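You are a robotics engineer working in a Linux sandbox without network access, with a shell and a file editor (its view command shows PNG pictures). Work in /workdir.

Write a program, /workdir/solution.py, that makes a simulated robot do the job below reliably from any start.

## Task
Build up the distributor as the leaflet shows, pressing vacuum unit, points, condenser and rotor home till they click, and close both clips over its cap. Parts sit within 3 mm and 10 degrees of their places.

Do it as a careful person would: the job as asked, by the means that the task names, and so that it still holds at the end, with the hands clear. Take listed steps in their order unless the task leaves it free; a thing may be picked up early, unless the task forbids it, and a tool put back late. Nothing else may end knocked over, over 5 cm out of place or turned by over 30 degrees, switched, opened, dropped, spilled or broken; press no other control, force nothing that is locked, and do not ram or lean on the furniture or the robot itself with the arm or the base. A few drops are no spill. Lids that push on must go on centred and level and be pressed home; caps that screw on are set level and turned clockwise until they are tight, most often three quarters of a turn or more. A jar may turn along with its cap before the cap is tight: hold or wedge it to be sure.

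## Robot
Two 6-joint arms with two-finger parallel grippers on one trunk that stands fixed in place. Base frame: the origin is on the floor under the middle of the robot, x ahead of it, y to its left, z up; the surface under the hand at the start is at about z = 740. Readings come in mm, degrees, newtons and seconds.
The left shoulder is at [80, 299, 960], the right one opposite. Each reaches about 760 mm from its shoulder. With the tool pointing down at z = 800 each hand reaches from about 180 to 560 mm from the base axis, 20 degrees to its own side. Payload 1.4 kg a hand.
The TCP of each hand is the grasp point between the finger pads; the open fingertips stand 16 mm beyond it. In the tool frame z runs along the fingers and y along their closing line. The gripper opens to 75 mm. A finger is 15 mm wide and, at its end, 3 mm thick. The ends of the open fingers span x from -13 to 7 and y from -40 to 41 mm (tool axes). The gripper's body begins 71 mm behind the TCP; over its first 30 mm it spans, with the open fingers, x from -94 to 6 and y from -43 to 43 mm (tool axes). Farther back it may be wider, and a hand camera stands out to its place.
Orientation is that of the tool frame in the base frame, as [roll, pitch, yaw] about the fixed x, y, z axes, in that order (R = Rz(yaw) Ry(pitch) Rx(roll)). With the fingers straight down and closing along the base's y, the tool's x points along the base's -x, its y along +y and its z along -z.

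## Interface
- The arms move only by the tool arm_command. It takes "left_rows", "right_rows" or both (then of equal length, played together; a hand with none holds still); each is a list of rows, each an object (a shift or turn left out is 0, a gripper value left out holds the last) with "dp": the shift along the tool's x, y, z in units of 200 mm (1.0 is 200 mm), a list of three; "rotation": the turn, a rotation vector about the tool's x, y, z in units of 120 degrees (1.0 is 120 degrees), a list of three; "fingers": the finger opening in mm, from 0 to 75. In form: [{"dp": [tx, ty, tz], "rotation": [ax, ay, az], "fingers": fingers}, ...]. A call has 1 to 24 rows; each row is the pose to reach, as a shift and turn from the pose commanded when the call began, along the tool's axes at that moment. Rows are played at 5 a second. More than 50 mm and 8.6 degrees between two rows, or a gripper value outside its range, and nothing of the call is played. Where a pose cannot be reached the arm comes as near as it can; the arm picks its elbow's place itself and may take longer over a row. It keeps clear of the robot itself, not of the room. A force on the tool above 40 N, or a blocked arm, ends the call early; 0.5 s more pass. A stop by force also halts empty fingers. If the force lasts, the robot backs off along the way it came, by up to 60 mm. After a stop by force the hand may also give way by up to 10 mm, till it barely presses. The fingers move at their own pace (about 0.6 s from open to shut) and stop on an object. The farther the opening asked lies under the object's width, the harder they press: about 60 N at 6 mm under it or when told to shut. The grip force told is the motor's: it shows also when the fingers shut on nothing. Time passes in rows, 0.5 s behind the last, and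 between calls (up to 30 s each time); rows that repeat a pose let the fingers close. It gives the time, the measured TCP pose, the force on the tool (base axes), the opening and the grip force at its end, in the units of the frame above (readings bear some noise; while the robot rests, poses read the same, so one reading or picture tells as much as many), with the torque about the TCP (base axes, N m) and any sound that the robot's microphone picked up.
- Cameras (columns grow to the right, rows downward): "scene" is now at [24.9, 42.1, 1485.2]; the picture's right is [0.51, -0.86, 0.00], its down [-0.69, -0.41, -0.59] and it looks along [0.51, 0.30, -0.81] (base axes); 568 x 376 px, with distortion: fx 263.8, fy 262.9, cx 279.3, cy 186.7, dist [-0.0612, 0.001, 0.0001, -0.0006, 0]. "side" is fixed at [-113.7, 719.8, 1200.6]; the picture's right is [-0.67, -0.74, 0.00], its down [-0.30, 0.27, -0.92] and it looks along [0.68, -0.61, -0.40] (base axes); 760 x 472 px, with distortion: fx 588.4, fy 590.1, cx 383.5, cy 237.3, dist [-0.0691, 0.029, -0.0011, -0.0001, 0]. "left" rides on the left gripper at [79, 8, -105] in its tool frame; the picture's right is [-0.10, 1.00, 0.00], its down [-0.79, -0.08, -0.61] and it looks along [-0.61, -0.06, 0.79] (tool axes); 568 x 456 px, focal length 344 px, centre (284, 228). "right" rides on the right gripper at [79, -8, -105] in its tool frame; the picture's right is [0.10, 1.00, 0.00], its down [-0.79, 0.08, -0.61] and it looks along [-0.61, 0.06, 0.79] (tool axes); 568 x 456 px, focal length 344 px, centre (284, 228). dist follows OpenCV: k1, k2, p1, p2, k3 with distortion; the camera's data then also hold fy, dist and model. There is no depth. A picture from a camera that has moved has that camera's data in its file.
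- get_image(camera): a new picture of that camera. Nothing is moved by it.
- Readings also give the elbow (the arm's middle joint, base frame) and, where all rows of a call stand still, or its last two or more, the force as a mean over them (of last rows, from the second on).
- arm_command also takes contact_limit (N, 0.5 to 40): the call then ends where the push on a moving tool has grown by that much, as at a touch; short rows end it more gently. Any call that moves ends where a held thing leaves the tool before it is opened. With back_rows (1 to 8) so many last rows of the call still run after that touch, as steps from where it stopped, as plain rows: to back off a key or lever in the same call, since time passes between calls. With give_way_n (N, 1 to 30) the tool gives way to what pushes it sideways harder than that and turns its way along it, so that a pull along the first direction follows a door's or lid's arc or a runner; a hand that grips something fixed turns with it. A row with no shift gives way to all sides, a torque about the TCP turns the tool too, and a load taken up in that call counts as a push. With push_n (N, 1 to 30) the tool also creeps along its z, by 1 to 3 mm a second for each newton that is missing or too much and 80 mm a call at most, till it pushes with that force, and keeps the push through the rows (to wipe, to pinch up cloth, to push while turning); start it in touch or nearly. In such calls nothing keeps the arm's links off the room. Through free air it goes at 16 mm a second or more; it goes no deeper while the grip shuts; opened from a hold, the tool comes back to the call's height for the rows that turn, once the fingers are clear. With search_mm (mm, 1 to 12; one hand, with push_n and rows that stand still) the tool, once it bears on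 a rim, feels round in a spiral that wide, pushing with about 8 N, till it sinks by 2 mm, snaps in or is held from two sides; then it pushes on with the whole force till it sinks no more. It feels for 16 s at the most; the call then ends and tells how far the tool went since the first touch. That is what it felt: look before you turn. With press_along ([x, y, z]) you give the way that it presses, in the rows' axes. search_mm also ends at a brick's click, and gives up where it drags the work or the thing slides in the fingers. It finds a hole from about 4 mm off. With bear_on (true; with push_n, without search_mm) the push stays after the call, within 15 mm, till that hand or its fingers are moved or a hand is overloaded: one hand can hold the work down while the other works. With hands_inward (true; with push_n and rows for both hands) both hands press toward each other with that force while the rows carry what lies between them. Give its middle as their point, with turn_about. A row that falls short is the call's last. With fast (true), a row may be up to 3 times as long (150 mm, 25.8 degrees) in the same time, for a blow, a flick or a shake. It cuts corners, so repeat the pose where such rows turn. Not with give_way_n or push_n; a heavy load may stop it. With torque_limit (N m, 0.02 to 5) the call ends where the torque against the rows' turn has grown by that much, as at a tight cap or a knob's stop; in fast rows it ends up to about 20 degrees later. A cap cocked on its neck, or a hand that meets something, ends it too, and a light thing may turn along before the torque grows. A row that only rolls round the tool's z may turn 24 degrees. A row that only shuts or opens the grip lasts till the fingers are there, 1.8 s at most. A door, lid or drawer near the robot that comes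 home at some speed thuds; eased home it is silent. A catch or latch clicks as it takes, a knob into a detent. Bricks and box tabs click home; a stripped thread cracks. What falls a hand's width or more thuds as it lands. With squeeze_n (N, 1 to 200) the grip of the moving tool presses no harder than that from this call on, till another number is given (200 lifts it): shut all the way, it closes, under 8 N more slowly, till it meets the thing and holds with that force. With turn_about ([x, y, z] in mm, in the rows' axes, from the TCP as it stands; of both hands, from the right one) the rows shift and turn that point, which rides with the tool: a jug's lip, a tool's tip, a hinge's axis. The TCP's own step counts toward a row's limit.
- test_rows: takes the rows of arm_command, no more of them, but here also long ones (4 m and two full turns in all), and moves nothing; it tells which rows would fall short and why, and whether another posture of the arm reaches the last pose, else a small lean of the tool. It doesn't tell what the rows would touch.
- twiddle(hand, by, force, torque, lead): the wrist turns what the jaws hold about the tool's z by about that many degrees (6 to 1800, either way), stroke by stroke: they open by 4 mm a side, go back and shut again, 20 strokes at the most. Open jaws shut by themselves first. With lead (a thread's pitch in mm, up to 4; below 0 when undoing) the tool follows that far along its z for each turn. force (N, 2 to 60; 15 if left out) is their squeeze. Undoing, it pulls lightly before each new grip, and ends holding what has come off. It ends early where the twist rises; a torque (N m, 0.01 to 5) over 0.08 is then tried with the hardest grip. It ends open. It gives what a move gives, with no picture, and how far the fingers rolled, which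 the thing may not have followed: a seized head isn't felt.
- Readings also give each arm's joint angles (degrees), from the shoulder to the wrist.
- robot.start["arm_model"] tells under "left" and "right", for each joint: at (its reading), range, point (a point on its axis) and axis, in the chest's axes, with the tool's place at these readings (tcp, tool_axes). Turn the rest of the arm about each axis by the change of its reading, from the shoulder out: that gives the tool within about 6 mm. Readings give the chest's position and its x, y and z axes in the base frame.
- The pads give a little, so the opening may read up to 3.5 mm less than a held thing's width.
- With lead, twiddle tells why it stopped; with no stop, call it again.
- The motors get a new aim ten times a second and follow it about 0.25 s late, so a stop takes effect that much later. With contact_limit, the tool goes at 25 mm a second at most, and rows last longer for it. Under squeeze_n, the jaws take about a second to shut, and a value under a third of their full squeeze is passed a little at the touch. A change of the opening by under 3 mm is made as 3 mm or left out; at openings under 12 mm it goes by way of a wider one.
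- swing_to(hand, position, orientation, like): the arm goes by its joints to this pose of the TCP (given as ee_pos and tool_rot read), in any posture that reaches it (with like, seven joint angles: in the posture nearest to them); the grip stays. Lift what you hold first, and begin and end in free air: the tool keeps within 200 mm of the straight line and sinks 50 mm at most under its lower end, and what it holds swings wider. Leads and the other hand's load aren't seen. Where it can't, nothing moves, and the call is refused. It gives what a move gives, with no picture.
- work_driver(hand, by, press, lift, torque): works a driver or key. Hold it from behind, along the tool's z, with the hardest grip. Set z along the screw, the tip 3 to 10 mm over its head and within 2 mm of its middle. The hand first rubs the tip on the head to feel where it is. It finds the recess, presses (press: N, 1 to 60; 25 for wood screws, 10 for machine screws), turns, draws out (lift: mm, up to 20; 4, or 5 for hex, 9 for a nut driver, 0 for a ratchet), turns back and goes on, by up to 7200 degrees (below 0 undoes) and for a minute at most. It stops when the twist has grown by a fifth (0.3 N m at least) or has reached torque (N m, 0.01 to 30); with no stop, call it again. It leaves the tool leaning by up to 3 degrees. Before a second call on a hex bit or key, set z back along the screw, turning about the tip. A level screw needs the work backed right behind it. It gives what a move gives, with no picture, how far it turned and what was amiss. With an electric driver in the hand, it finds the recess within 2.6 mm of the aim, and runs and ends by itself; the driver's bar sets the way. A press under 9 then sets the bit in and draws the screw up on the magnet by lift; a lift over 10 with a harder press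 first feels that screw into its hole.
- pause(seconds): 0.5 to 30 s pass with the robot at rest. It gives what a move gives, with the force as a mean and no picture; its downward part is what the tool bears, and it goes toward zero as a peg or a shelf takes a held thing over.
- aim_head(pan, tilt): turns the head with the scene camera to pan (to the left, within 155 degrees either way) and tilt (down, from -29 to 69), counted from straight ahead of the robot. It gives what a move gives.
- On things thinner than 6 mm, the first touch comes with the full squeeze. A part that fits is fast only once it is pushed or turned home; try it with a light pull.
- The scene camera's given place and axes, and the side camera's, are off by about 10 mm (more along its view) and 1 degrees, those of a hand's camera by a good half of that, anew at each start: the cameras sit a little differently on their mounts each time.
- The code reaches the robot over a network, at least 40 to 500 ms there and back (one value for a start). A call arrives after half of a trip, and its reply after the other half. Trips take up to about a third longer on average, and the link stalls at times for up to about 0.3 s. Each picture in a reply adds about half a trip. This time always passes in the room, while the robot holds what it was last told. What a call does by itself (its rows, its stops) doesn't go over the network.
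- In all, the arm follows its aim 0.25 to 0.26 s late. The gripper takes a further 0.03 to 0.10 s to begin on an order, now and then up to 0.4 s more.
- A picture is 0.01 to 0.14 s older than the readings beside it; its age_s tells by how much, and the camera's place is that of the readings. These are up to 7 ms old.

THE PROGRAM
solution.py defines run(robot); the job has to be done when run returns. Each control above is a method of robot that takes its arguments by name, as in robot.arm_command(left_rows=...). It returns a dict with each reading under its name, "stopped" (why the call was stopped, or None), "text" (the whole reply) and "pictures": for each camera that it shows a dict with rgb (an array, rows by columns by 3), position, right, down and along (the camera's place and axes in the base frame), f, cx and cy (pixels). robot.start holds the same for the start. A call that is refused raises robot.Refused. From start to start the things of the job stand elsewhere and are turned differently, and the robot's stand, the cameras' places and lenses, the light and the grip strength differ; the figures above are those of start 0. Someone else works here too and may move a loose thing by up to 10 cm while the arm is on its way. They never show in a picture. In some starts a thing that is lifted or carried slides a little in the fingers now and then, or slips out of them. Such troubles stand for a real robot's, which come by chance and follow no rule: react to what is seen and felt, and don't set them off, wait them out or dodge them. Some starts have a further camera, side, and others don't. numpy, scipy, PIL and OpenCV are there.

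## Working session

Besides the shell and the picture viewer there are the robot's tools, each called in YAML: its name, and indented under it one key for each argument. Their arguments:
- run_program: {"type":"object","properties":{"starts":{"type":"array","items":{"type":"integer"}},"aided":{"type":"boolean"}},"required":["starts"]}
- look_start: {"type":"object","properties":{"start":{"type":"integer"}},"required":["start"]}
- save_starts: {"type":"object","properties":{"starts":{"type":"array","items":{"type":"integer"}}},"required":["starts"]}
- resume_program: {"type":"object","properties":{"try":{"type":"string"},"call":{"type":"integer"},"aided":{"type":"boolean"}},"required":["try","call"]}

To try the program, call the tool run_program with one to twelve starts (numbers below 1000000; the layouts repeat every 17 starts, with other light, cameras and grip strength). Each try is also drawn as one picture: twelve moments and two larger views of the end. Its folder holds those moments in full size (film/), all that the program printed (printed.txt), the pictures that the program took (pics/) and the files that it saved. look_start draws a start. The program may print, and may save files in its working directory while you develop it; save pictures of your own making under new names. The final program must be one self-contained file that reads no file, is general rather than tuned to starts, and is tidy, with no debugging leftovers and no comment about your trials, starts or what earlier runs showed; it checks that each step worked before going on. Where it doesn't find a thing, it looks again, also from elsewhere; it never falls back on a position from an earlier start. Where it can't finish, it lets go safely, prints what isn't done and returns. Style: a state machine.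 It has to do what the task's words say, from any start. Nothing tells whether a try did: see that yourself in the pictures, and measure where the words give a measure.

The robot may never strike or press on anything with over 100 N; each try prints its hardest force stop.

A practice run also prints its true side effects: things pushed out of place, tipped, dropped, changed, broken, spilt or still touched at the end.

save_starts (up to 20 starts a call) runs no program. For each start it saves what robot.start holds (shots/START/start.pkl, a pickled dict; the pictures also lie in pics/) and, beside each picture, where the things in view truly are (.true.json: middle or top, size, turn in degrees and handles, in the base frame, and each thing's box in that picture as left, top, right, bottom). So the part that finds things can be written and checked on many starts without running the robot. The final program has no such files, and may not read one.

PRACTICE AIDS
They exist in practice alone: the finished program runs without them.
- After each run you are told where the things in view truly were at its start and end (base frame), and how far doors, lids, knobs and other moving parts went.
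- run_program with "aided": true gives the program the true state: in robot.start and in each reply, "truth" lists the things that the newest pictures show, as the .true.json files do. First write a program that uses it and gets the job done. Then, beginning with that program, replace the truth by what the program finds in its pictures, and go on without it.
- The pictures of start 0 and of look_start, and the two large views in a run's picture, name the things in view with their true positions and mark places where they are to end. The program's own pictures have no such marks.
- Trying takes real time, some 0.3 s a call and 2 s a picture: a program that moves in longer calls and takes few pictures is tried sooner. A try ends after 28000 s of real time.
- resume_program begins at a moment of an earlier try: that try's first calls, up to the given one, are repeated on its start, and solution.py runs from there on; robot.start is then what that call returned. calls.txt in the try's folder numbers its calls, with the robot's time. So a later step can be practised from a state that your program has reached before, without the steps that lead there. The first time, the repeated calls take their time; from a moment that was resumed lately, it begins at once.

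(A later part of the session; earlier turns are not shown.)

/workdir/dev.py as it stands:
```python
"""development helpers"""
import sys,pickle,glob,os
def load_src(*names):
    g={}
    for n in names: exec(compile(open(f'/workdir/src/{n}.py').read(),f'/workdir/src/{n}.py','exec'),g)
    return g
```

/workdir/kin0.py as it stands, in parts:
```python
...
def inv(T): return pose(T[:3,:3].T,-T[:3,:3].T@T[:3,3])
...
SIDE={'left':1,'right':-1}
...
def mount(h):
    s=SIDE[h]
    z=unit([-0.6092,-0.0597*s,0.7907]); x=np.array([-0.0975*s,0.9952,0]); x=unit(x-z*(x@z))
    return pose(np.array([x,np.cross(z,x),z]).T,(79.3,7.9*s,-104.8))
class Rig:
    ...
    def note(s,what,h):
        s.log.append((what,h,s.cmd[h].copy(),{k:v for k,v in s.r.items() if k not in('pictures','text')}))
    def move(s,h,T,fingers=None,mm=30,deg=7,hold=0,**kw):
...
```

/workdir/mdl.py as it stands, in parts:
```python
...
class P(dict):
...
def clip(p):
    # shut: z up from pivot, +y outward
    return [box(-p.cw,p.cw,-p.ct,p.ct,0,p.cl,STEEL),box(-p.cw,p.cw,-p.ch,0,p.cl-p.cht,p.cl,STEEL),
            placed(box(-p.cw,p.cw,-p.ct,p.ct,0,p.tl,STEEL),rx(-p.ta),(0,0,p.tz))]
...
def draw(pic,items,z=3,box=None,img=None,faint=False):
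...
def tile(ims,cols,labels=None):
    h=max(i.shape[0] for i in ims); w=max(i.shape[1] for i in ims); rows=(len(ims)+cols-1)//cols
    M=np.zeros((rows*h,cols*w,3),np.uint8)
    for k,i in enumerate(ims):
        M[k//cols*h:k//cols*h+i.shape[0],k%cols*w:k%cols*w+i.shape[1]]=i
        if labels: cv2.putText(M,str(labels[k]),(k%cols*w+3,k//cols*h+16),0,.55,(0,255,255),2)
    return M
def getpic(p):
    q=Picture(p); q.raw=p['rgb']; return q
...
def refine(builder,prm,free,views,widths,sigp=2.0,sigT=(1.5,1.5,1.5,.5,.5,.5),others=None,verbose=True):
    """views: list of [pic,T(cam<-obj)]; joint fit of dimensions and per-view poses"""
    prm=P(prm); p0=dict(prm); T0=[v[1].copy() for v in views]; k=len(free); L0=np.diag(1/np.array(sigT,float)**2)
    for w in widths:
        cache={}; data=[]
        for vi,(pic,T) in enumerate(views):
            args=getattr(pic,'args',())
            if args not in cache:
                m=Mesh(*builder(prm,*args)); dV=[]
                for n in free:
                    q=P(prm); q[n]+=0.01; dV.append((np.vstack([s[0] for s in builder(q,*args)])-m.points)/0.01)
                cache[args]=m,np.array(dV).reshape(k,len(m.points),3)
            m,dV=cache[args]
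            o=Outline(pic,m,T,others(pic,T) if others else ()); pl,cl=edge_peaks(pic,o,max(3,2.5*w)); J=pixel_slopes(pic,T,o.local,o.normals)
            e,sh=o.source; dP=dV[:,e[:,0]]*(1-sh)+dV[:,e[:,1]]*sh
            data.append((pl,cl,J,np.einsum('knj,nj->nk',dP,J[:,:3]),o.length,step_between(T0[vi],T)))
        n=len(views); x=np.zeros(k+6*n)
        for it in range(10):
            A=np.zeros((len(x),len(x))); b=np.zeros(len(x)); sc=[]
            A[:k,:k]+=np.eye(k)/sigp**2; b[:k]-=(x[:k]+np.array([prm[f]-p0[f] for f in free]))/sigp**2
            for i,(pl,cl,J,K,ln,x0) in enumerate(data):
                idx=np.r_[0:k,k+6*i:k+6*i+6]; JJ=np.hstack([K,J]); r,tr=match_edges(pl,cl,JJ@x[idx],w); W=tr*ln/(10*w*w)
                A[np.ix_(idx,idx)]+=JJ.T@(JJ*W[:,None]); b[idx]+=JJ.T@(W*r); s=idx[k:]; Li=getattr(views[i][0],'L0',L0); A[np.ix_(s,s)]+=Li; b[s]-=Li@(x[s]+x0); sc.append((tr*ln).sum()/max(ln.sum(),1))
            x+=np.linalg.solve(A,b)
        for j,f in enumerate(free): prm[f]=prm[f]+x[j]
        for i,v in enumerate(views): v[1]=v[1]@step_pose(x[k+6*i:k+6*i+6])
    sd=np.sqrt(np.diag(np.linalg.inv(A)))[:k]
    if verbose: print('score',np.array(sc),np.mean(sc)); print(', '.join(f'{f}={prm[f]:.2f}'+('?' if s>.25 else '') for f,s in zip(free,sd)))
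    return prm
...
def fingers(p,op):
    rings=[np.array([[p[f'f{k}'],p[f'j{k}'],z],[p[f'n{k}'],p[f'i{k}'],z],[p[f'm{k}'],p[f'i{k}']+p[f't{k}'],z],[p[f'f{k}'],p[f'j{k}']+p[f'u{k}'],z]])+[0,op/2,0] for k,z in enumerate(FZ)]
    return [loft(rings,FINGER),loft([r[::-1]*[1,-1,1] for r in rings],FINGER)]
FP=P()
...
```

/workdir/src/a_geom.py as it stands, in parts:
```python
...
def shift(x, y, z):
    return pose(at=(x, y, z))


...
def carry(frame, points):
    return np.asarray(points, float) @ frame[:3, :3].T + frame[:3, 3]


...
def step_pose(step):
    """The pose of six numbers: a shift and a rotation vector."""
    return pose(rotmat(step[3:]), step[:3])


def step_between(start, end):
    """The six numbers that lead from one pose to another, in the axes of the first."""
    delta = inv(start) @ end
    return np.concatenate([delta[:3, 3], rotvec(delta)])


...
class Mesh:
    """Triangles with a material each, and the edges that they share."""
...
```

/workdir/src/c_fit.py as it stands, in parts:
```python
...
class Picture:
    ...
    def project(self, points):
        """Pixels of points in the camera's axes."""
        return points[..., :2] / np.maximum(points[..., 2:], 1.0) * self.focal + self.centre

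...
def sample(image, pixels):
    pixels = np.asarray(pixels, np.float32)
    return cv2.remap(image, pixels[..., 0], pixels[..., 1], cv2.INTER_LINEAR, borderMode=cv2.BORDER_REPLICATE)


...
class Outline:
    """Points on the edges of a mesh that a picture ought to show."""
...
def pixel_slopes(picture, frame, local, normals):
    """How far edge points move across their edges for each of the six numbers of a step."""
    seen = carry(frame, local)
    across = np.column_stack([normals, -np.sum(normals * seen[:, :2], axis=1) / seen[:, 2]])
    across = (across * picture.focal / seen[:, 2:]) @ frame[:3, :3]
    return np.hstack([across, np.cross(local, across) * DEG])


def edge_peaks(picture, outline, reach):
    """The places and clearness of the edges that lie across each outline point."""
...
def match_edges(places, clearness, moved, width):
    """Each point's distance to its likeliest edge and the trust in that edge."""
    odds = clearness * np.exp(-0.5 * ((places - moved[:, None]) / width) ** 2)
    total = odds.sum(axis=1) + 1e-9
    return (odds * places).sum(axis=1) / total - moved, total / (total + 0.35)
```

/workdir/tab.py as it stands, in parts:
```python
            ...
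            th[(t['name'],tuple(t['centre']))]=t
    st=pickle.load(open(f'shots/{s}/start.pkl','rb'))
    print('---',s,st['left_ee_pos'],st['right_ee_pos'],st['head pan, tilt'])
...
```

View /workdir/v/a.png

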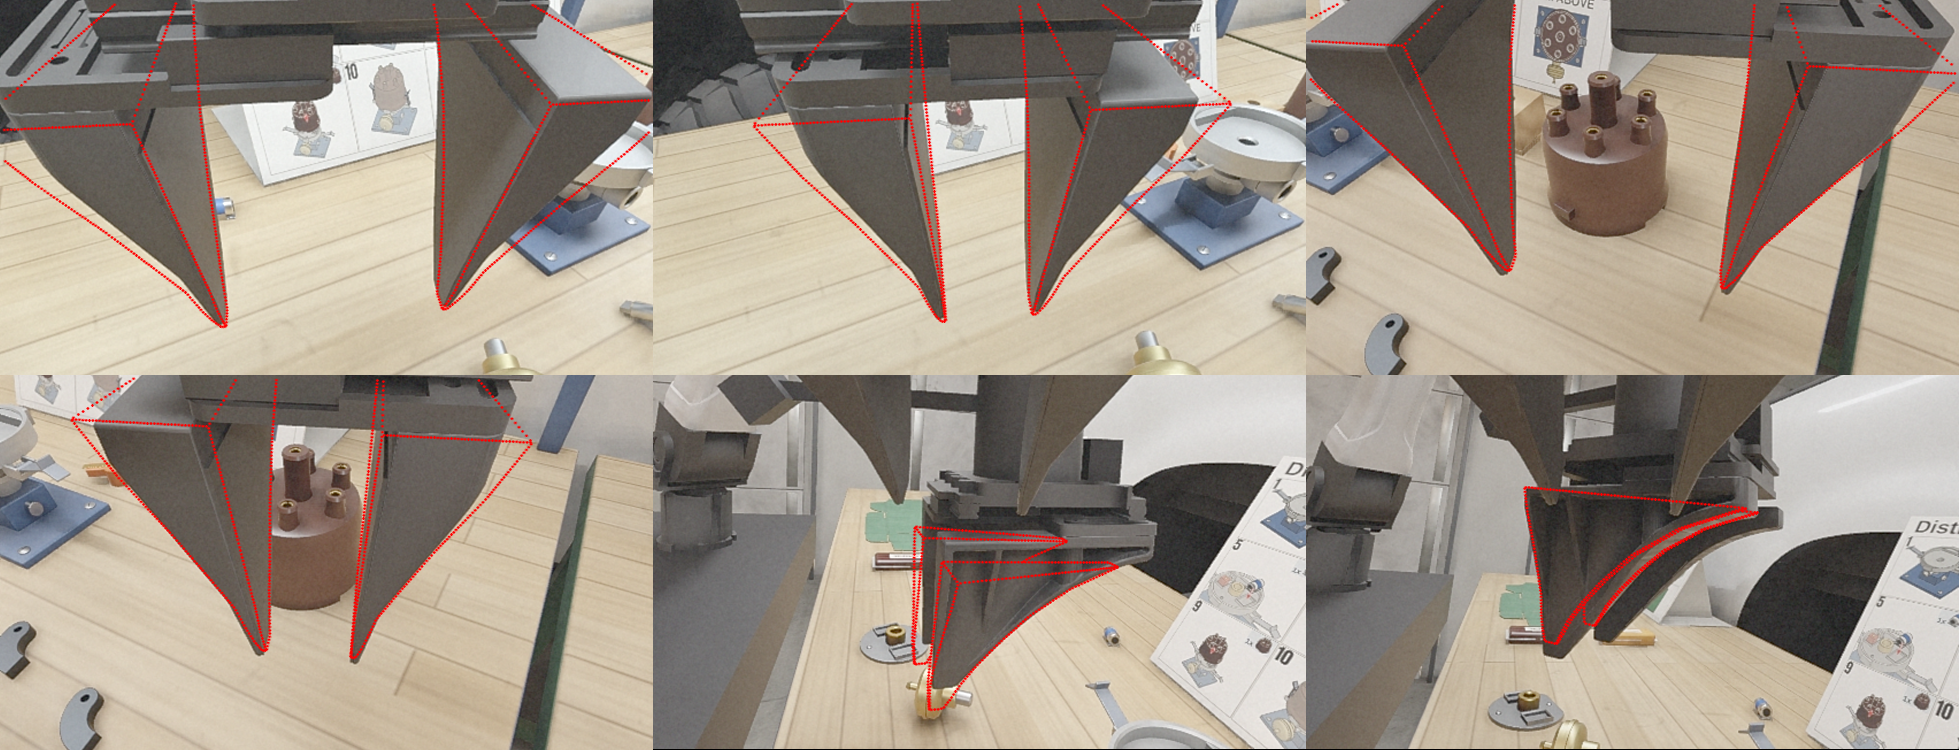

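```bash
cd /workdir; cat > t5.py <<'E'
from mdl import *
from kin0 import mount,SIDE,read_pose
import mdl
D=pickle.load(open('runs/007_start12/data.pkl','rb'))
def sil(pic,m,T,zmin=-46):
    o=Outline(pic,m,T,spacing=4); k=(o.sides.min(1)<0)&(o.local[:,2]>zmin)
    for a in('local','pixels','normals','length','sides'): setattr(o,a,getattr(o,a)[k])
    o.source=(o.source[0][k],o.source[1][k]); return o
groups=[]
for h,ids in(('left',range(5)),('right',range(6,11))):
    groups.append([h,[(getpic(D['pics'][i]),D['pics'][i]['r'][h+'_opening']) for i in ids],inv(mount(h))])
for s in range(17):
    d=pickle.load(open(f'shots/{s}/start.pkl','rb'))
    for h in SIDE: groups.append([h,[(getpic(d['pictures'][h]),d[h+'_opening'])],inv(mount(h))])
p=P(FP); 
for k,t in enumerate([24,21,14.5,9.5,5.5,4,2.8,1.5]): p[f't{k}']=t
def init(g):
    pic,op=g[1][0]; m=Mesh(*fingers(p,op)); T=g[2]; o=sil(pic,m,T); J=pixel_slopes(pic,T,o.local,o.normals); best=[]
    out=np.where(o.sides[:,:1]<0,1,-1)*o.normals; g_=np.log(pic.rgb.mean(2)+8)
    st=np.arange(-14,14.1,1.); X=np.stack(np.meshgrid(st,st,st),-1).reshape(-1,3); sc=[]
    for c in range(0,len(X),4000):
        u=pic.project(carry(T,o.local[::3,None]+X[None,c:c+4000])); n=out[::3,None]
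        sc.append(np.clip(sample(g_,u+2.5*n)-sample(g_,u-2.5*n),-.3,.5).mean(0))
    g[2]=T@shift(*X[np.concatenate(sc).argmax()])
for g in groups: init(g)
free=[k for k in p if k[0] in 'fmt' and k[1]!='0']+['n7','n6','u7','j3','j2','j1','j4']; k=len(free); p0=dict(p)
L0=np.diag(1/np.array([5,5,5,.6,.6,.6])**2)
for w in (3,2,1.5,1.2,1,.8,.7,.7):
    cache={}; data=[]
    for gi,(h,vs,T) in enumerate(groups):
        for pic,op in vs:
            if op not in cache:
                m=Mesh(*fingers(p,op)); cache[op]=m,np.array([(np.vstack([s[0] for s in fingers(P(p,**{n:p[n]+.01}),op)])-m.points)/.01 for n in free])
            m,dV=cache[op]; o=sil(pic,m,T); pl,cl=edge_peaks(pic,o,max(3,2.5*w)); J=pixel_slopes(pic,T,o.local,o.normals); e,sh=o.source
            K=np.einsum('knj,nj->nk',dV[:,e[:,0]]*(1-sh)+dV[:,e[:,1]]*sh,J[:,:3]); data.append((gi,pl,cl,np.hstack([K,J]),o.length))
    x=np.zeros(k+6*len(groups))
    for it in range(8):
        A=np.zeros((len(x),len(x))); b=np.zeros(len(x)); A[:k,:k]+=np.eye(k)/4; b[:k]-=(x[:k]+[p[f]-p0[f] for f in free])/4; sc=[];rs=[]
        for gi,pl,cl,JJ,ln in data:
            idx=np.r_[0:k,k+6*gi:k+6*gi+6]; r,tr=match_edges(pl,cl,JJ@x[idx],w); W=tr*ln/(10*w*w); A[np.ix_(idx,idx)]+=JJ.T@(JJ*W[:,None]); b[idx]+=JJ.T@(W*r); sc.append(tr.mean()); rs.append(np.sqrt((W*r*r).sum()/W.sum()))
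        for gi,(h,vs,T) in enumerate(groups):
            s=np.r_[k+6*gi:k+6*gi+6]; f=lambda d:step_between(mount(h),inv(T@step_pose(d))); e0=f(x[s]); Jp=np.array([(f(x[s]+.01*d)-e0)/.01 for d in np.eye(6)]).T
            A[np.ix_(s,s)]+=Jp.T@L0@Jp; b[s]-=Jp.T@L0@e0
        x+=np.linalg.solve(A,b)
    for j,f in enumerate(free): p[f]+=x[j]
    for gi,g in enumerate(groups): g[2]=g[2]@step_pose(x[k+6*gi:k+6*gi+6])
print(np.array(sc),np.mean(rs))
for c in 'fnmtuij': print(c,np.array([p[f'{c}{i}'] for i in range(8)]))
E=np.array([step_between(mount(h),inv(T)) for h,vs,T in groups]); print(E[:2],groups[26][0],E[26:28]); print(E[2:].mean(0),E[2:].std(0), np.abs(E).max(0))
ims=[]
for gi,vi in((0,0),(1,3),(5,0)):
    h,vs,T=groups[gi]; pic,op=vs[vi]; pic.raw=(255*(pic.raw/255.)**.6).astype(np.uint8); ims.append(draw(pic,[(Outline(pic,Mesh(*fingers(p,op)),T),(0,0,255))],2.4,box=(110,150,480,320)))
pickle.dump(dict(p),open('fing.pkl','wb'))
cv2.imwrite('v/a.png',tile(ims,2))
E
time python3 t5.py
```

```text
[0.66 0.67 0.64 0.64 0.6  0.69 0.71 0.64 0.62 0.54 0.65 0.65 0.67 0.6  0.67 0.66 0.56 0.65 0.66 0.62 0.67 0.65 0.65 0.65 0.65 0.63 0.66 0.68 0.68 0.66 0.66 0.67 0.66
 0.64 0.68 0.65 0.69 0.64 0.59 0.66 0.66 0.66 0.65 0.64] 0.23127535990054382
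f [-92.   -64.56 -48.83 -35.8  -24.93 -15.32  -8.24  -2.77]
n [6.   6.   6.   6.   6.   6.   4.97 7.37]
m [6.   7.81 7.68 8.03 7.21 7.93 7.66 8.28]
t [24.   22.36 16.71 10.48  7.17  5.03  3.77  2.18]
u [8.  8.  7.  6.  5.  4.  3.  1.5]
i [2.  1.5 1.  0.5 0.  0.  0.  0. ]
j [2.   2.97 2.3  1.46 0.73 0.   0.   0.  ]
[[ 2.8  -0.85  3.77 -0.81 -0.2  -0.44]
 [-5.64 -8.74  2.53  0.24 -0.12 -0.12]] left [[ 3.05 -0.7   3.6  -0.76 -0.29 -0.39]
 [-5.7  -8.58  2.28  0.32 -0.14 -0.19]]
[-0.63 -2.47 -0.74  0.06  0.04  0.  ] [4.39 2.6  5.87 0.27 0.35 0.34] [12.46  8.74 11.83  0.81  0.8   0.75]
real	0m7.734s
user	0m7.614s
sys	0m0.698s
```

View /workdir/v/a.png

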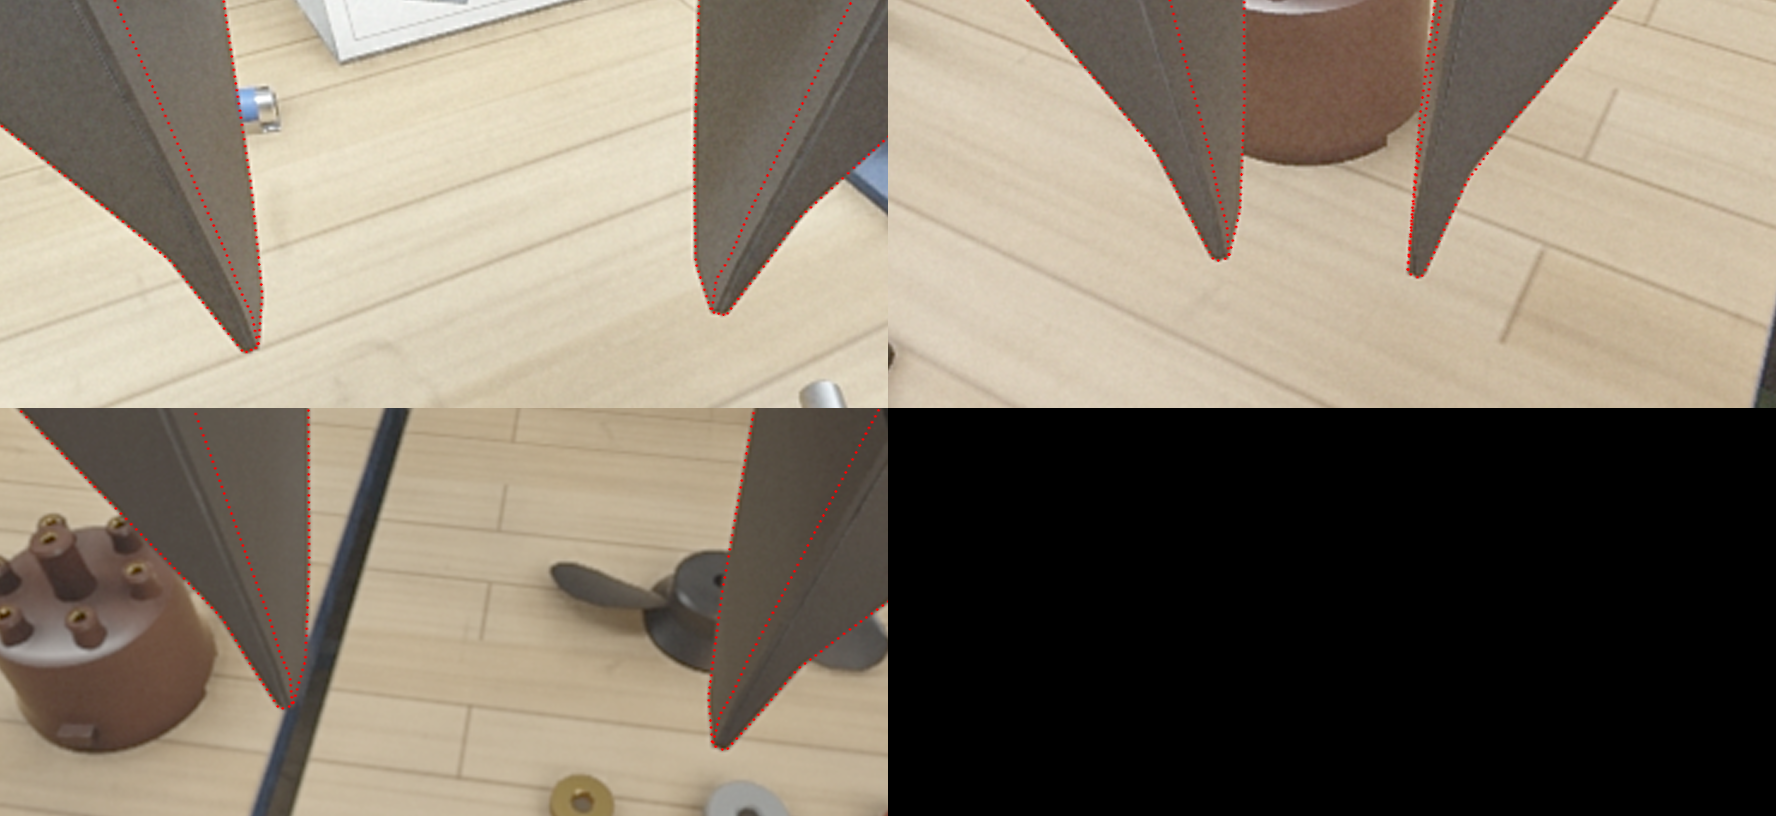

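```bash
cd /workdir && ls -la . src exp v | head -120 && wc -l src/*.py *.py
```

```text
.:
total 160
drwxr-xr-x  9 agent agent  4096 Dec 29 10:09 .
drwxr-xr-x 22 root  root   4096 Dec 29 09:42 ..
-rw-r--r--  1 agent agent  1088 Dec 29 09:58 crops.py
-rw-r--r--  1 agent agent   199 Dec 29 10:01 dev.py
drwxr-xr-x  2 agent agent  4096 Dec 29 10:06 exp
-rw-r--r--  1 agent agent   987 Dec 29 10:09 fing.pkl
-rw-r--r--  1 agent agent  3582 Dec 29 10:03 house.pkl
-rw-r--r--  1 agent agent  3633 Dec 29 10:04 house2.pkl
-rw-r--r--  1 agent agent  2816 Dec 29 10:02 kfit.py
-rw-r--r--  1 agent agent  4618 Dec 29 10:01 kin0.py
-rw-r--r--  1 agent agent 14347 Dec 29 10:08 mdl.py
-rw-r--r--  1 agent agent   715 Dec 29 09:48 mont.py
-rw-r--r--  1 agent agent 15485 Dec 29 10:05 parts0.pkl
-rw-r--r--  1 agent agent 17301 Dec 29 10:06 parts1.pkl
drwxr-xr-x  2 agent agent  4096 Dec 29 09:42 pics
drwxr-xr-x  8 agent agent  4096 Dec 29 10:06 runs
-rw-r--r--  1 agent agent  2940 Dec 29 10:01 sfm.py
drwxr-xr-x 19 agent agent  4096 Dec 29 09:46 shots
-rw-r--r--  1 agent agent  6064 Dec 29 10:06 solution.py
drwxr-xr-x  2 agent agent  4096 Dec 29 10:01 src
drwxr-xr-x  3 agent agent  4096 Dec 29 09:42 start0
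-rw-r--r--  1 agent agent   864 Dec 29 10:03 t1.py
-rw-r--r--  1 agent agent   644 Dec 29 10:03 t2.py
-rw-r--r--  1 agent agent  1488 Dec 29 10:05 t3.py
-rw-r--r--  1 agent agent  1077 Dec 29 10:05 t4.py
-rw-r--r--  1 agent agent  3528 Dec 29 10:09 t5.py
-rw-r--r--  1 agent agent   540 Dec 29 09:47 tab.py
drwxr-xr-x  2 agent agent  4096 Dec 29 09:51 v

exp:
total 20
drwxr-xr-x 2 agent agent 4096 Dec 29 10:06 .
drwxr-xr-x 9 agent agent 4096 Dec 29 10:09 ..
-rw-r--r-- 1 agent agent 1319 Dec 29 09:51 e1.py
-rw-r--r-- 1 agent agent 2086 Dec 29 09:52 e2.py
-rw-r--r-- 1 agent agent 1446 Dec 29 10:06 e3.py

src:
total 32
drwxr-xr-x 2 agent agent 4096 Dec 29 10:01 .
drwxr-xr-x 9 agent agent 4096 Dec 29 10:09 ..
-rw-r--r-- 1 agent agent 5918 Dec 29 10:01 a_geom.py
-rw-r--r-- 1 agent agent 8006 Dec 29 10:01 c_fit.py
-rw-r--r-- 1 agent agent 4618 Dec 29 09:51 kin0.py

v:
total 3188
drwxr-xr-x 2 agent agent    4096 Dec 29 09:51 .
drwxr-xr-x 9 agent agent    4096 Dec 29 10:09 ..
-rw-r--r-- 1 agent agent 1088876 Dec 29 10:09 a.png
-rw-r--r-- 1 agent agent 2163889 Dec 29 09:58 b.png
  180 src/a_geom.py
  145 src/c_fit.py
   86 src/kin0.py
   15 crops.py
    6 dev.py
   45 kfit.py
   86 kin0.py
  198 mdl.py
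   17 mont.py
   42 sfm.py
  114 solution.py
   12 t1.py
    6 t2.py
   18 t3.py
   14 t4.py
   54 t5.py
   12 tab.py
 1050 total
```

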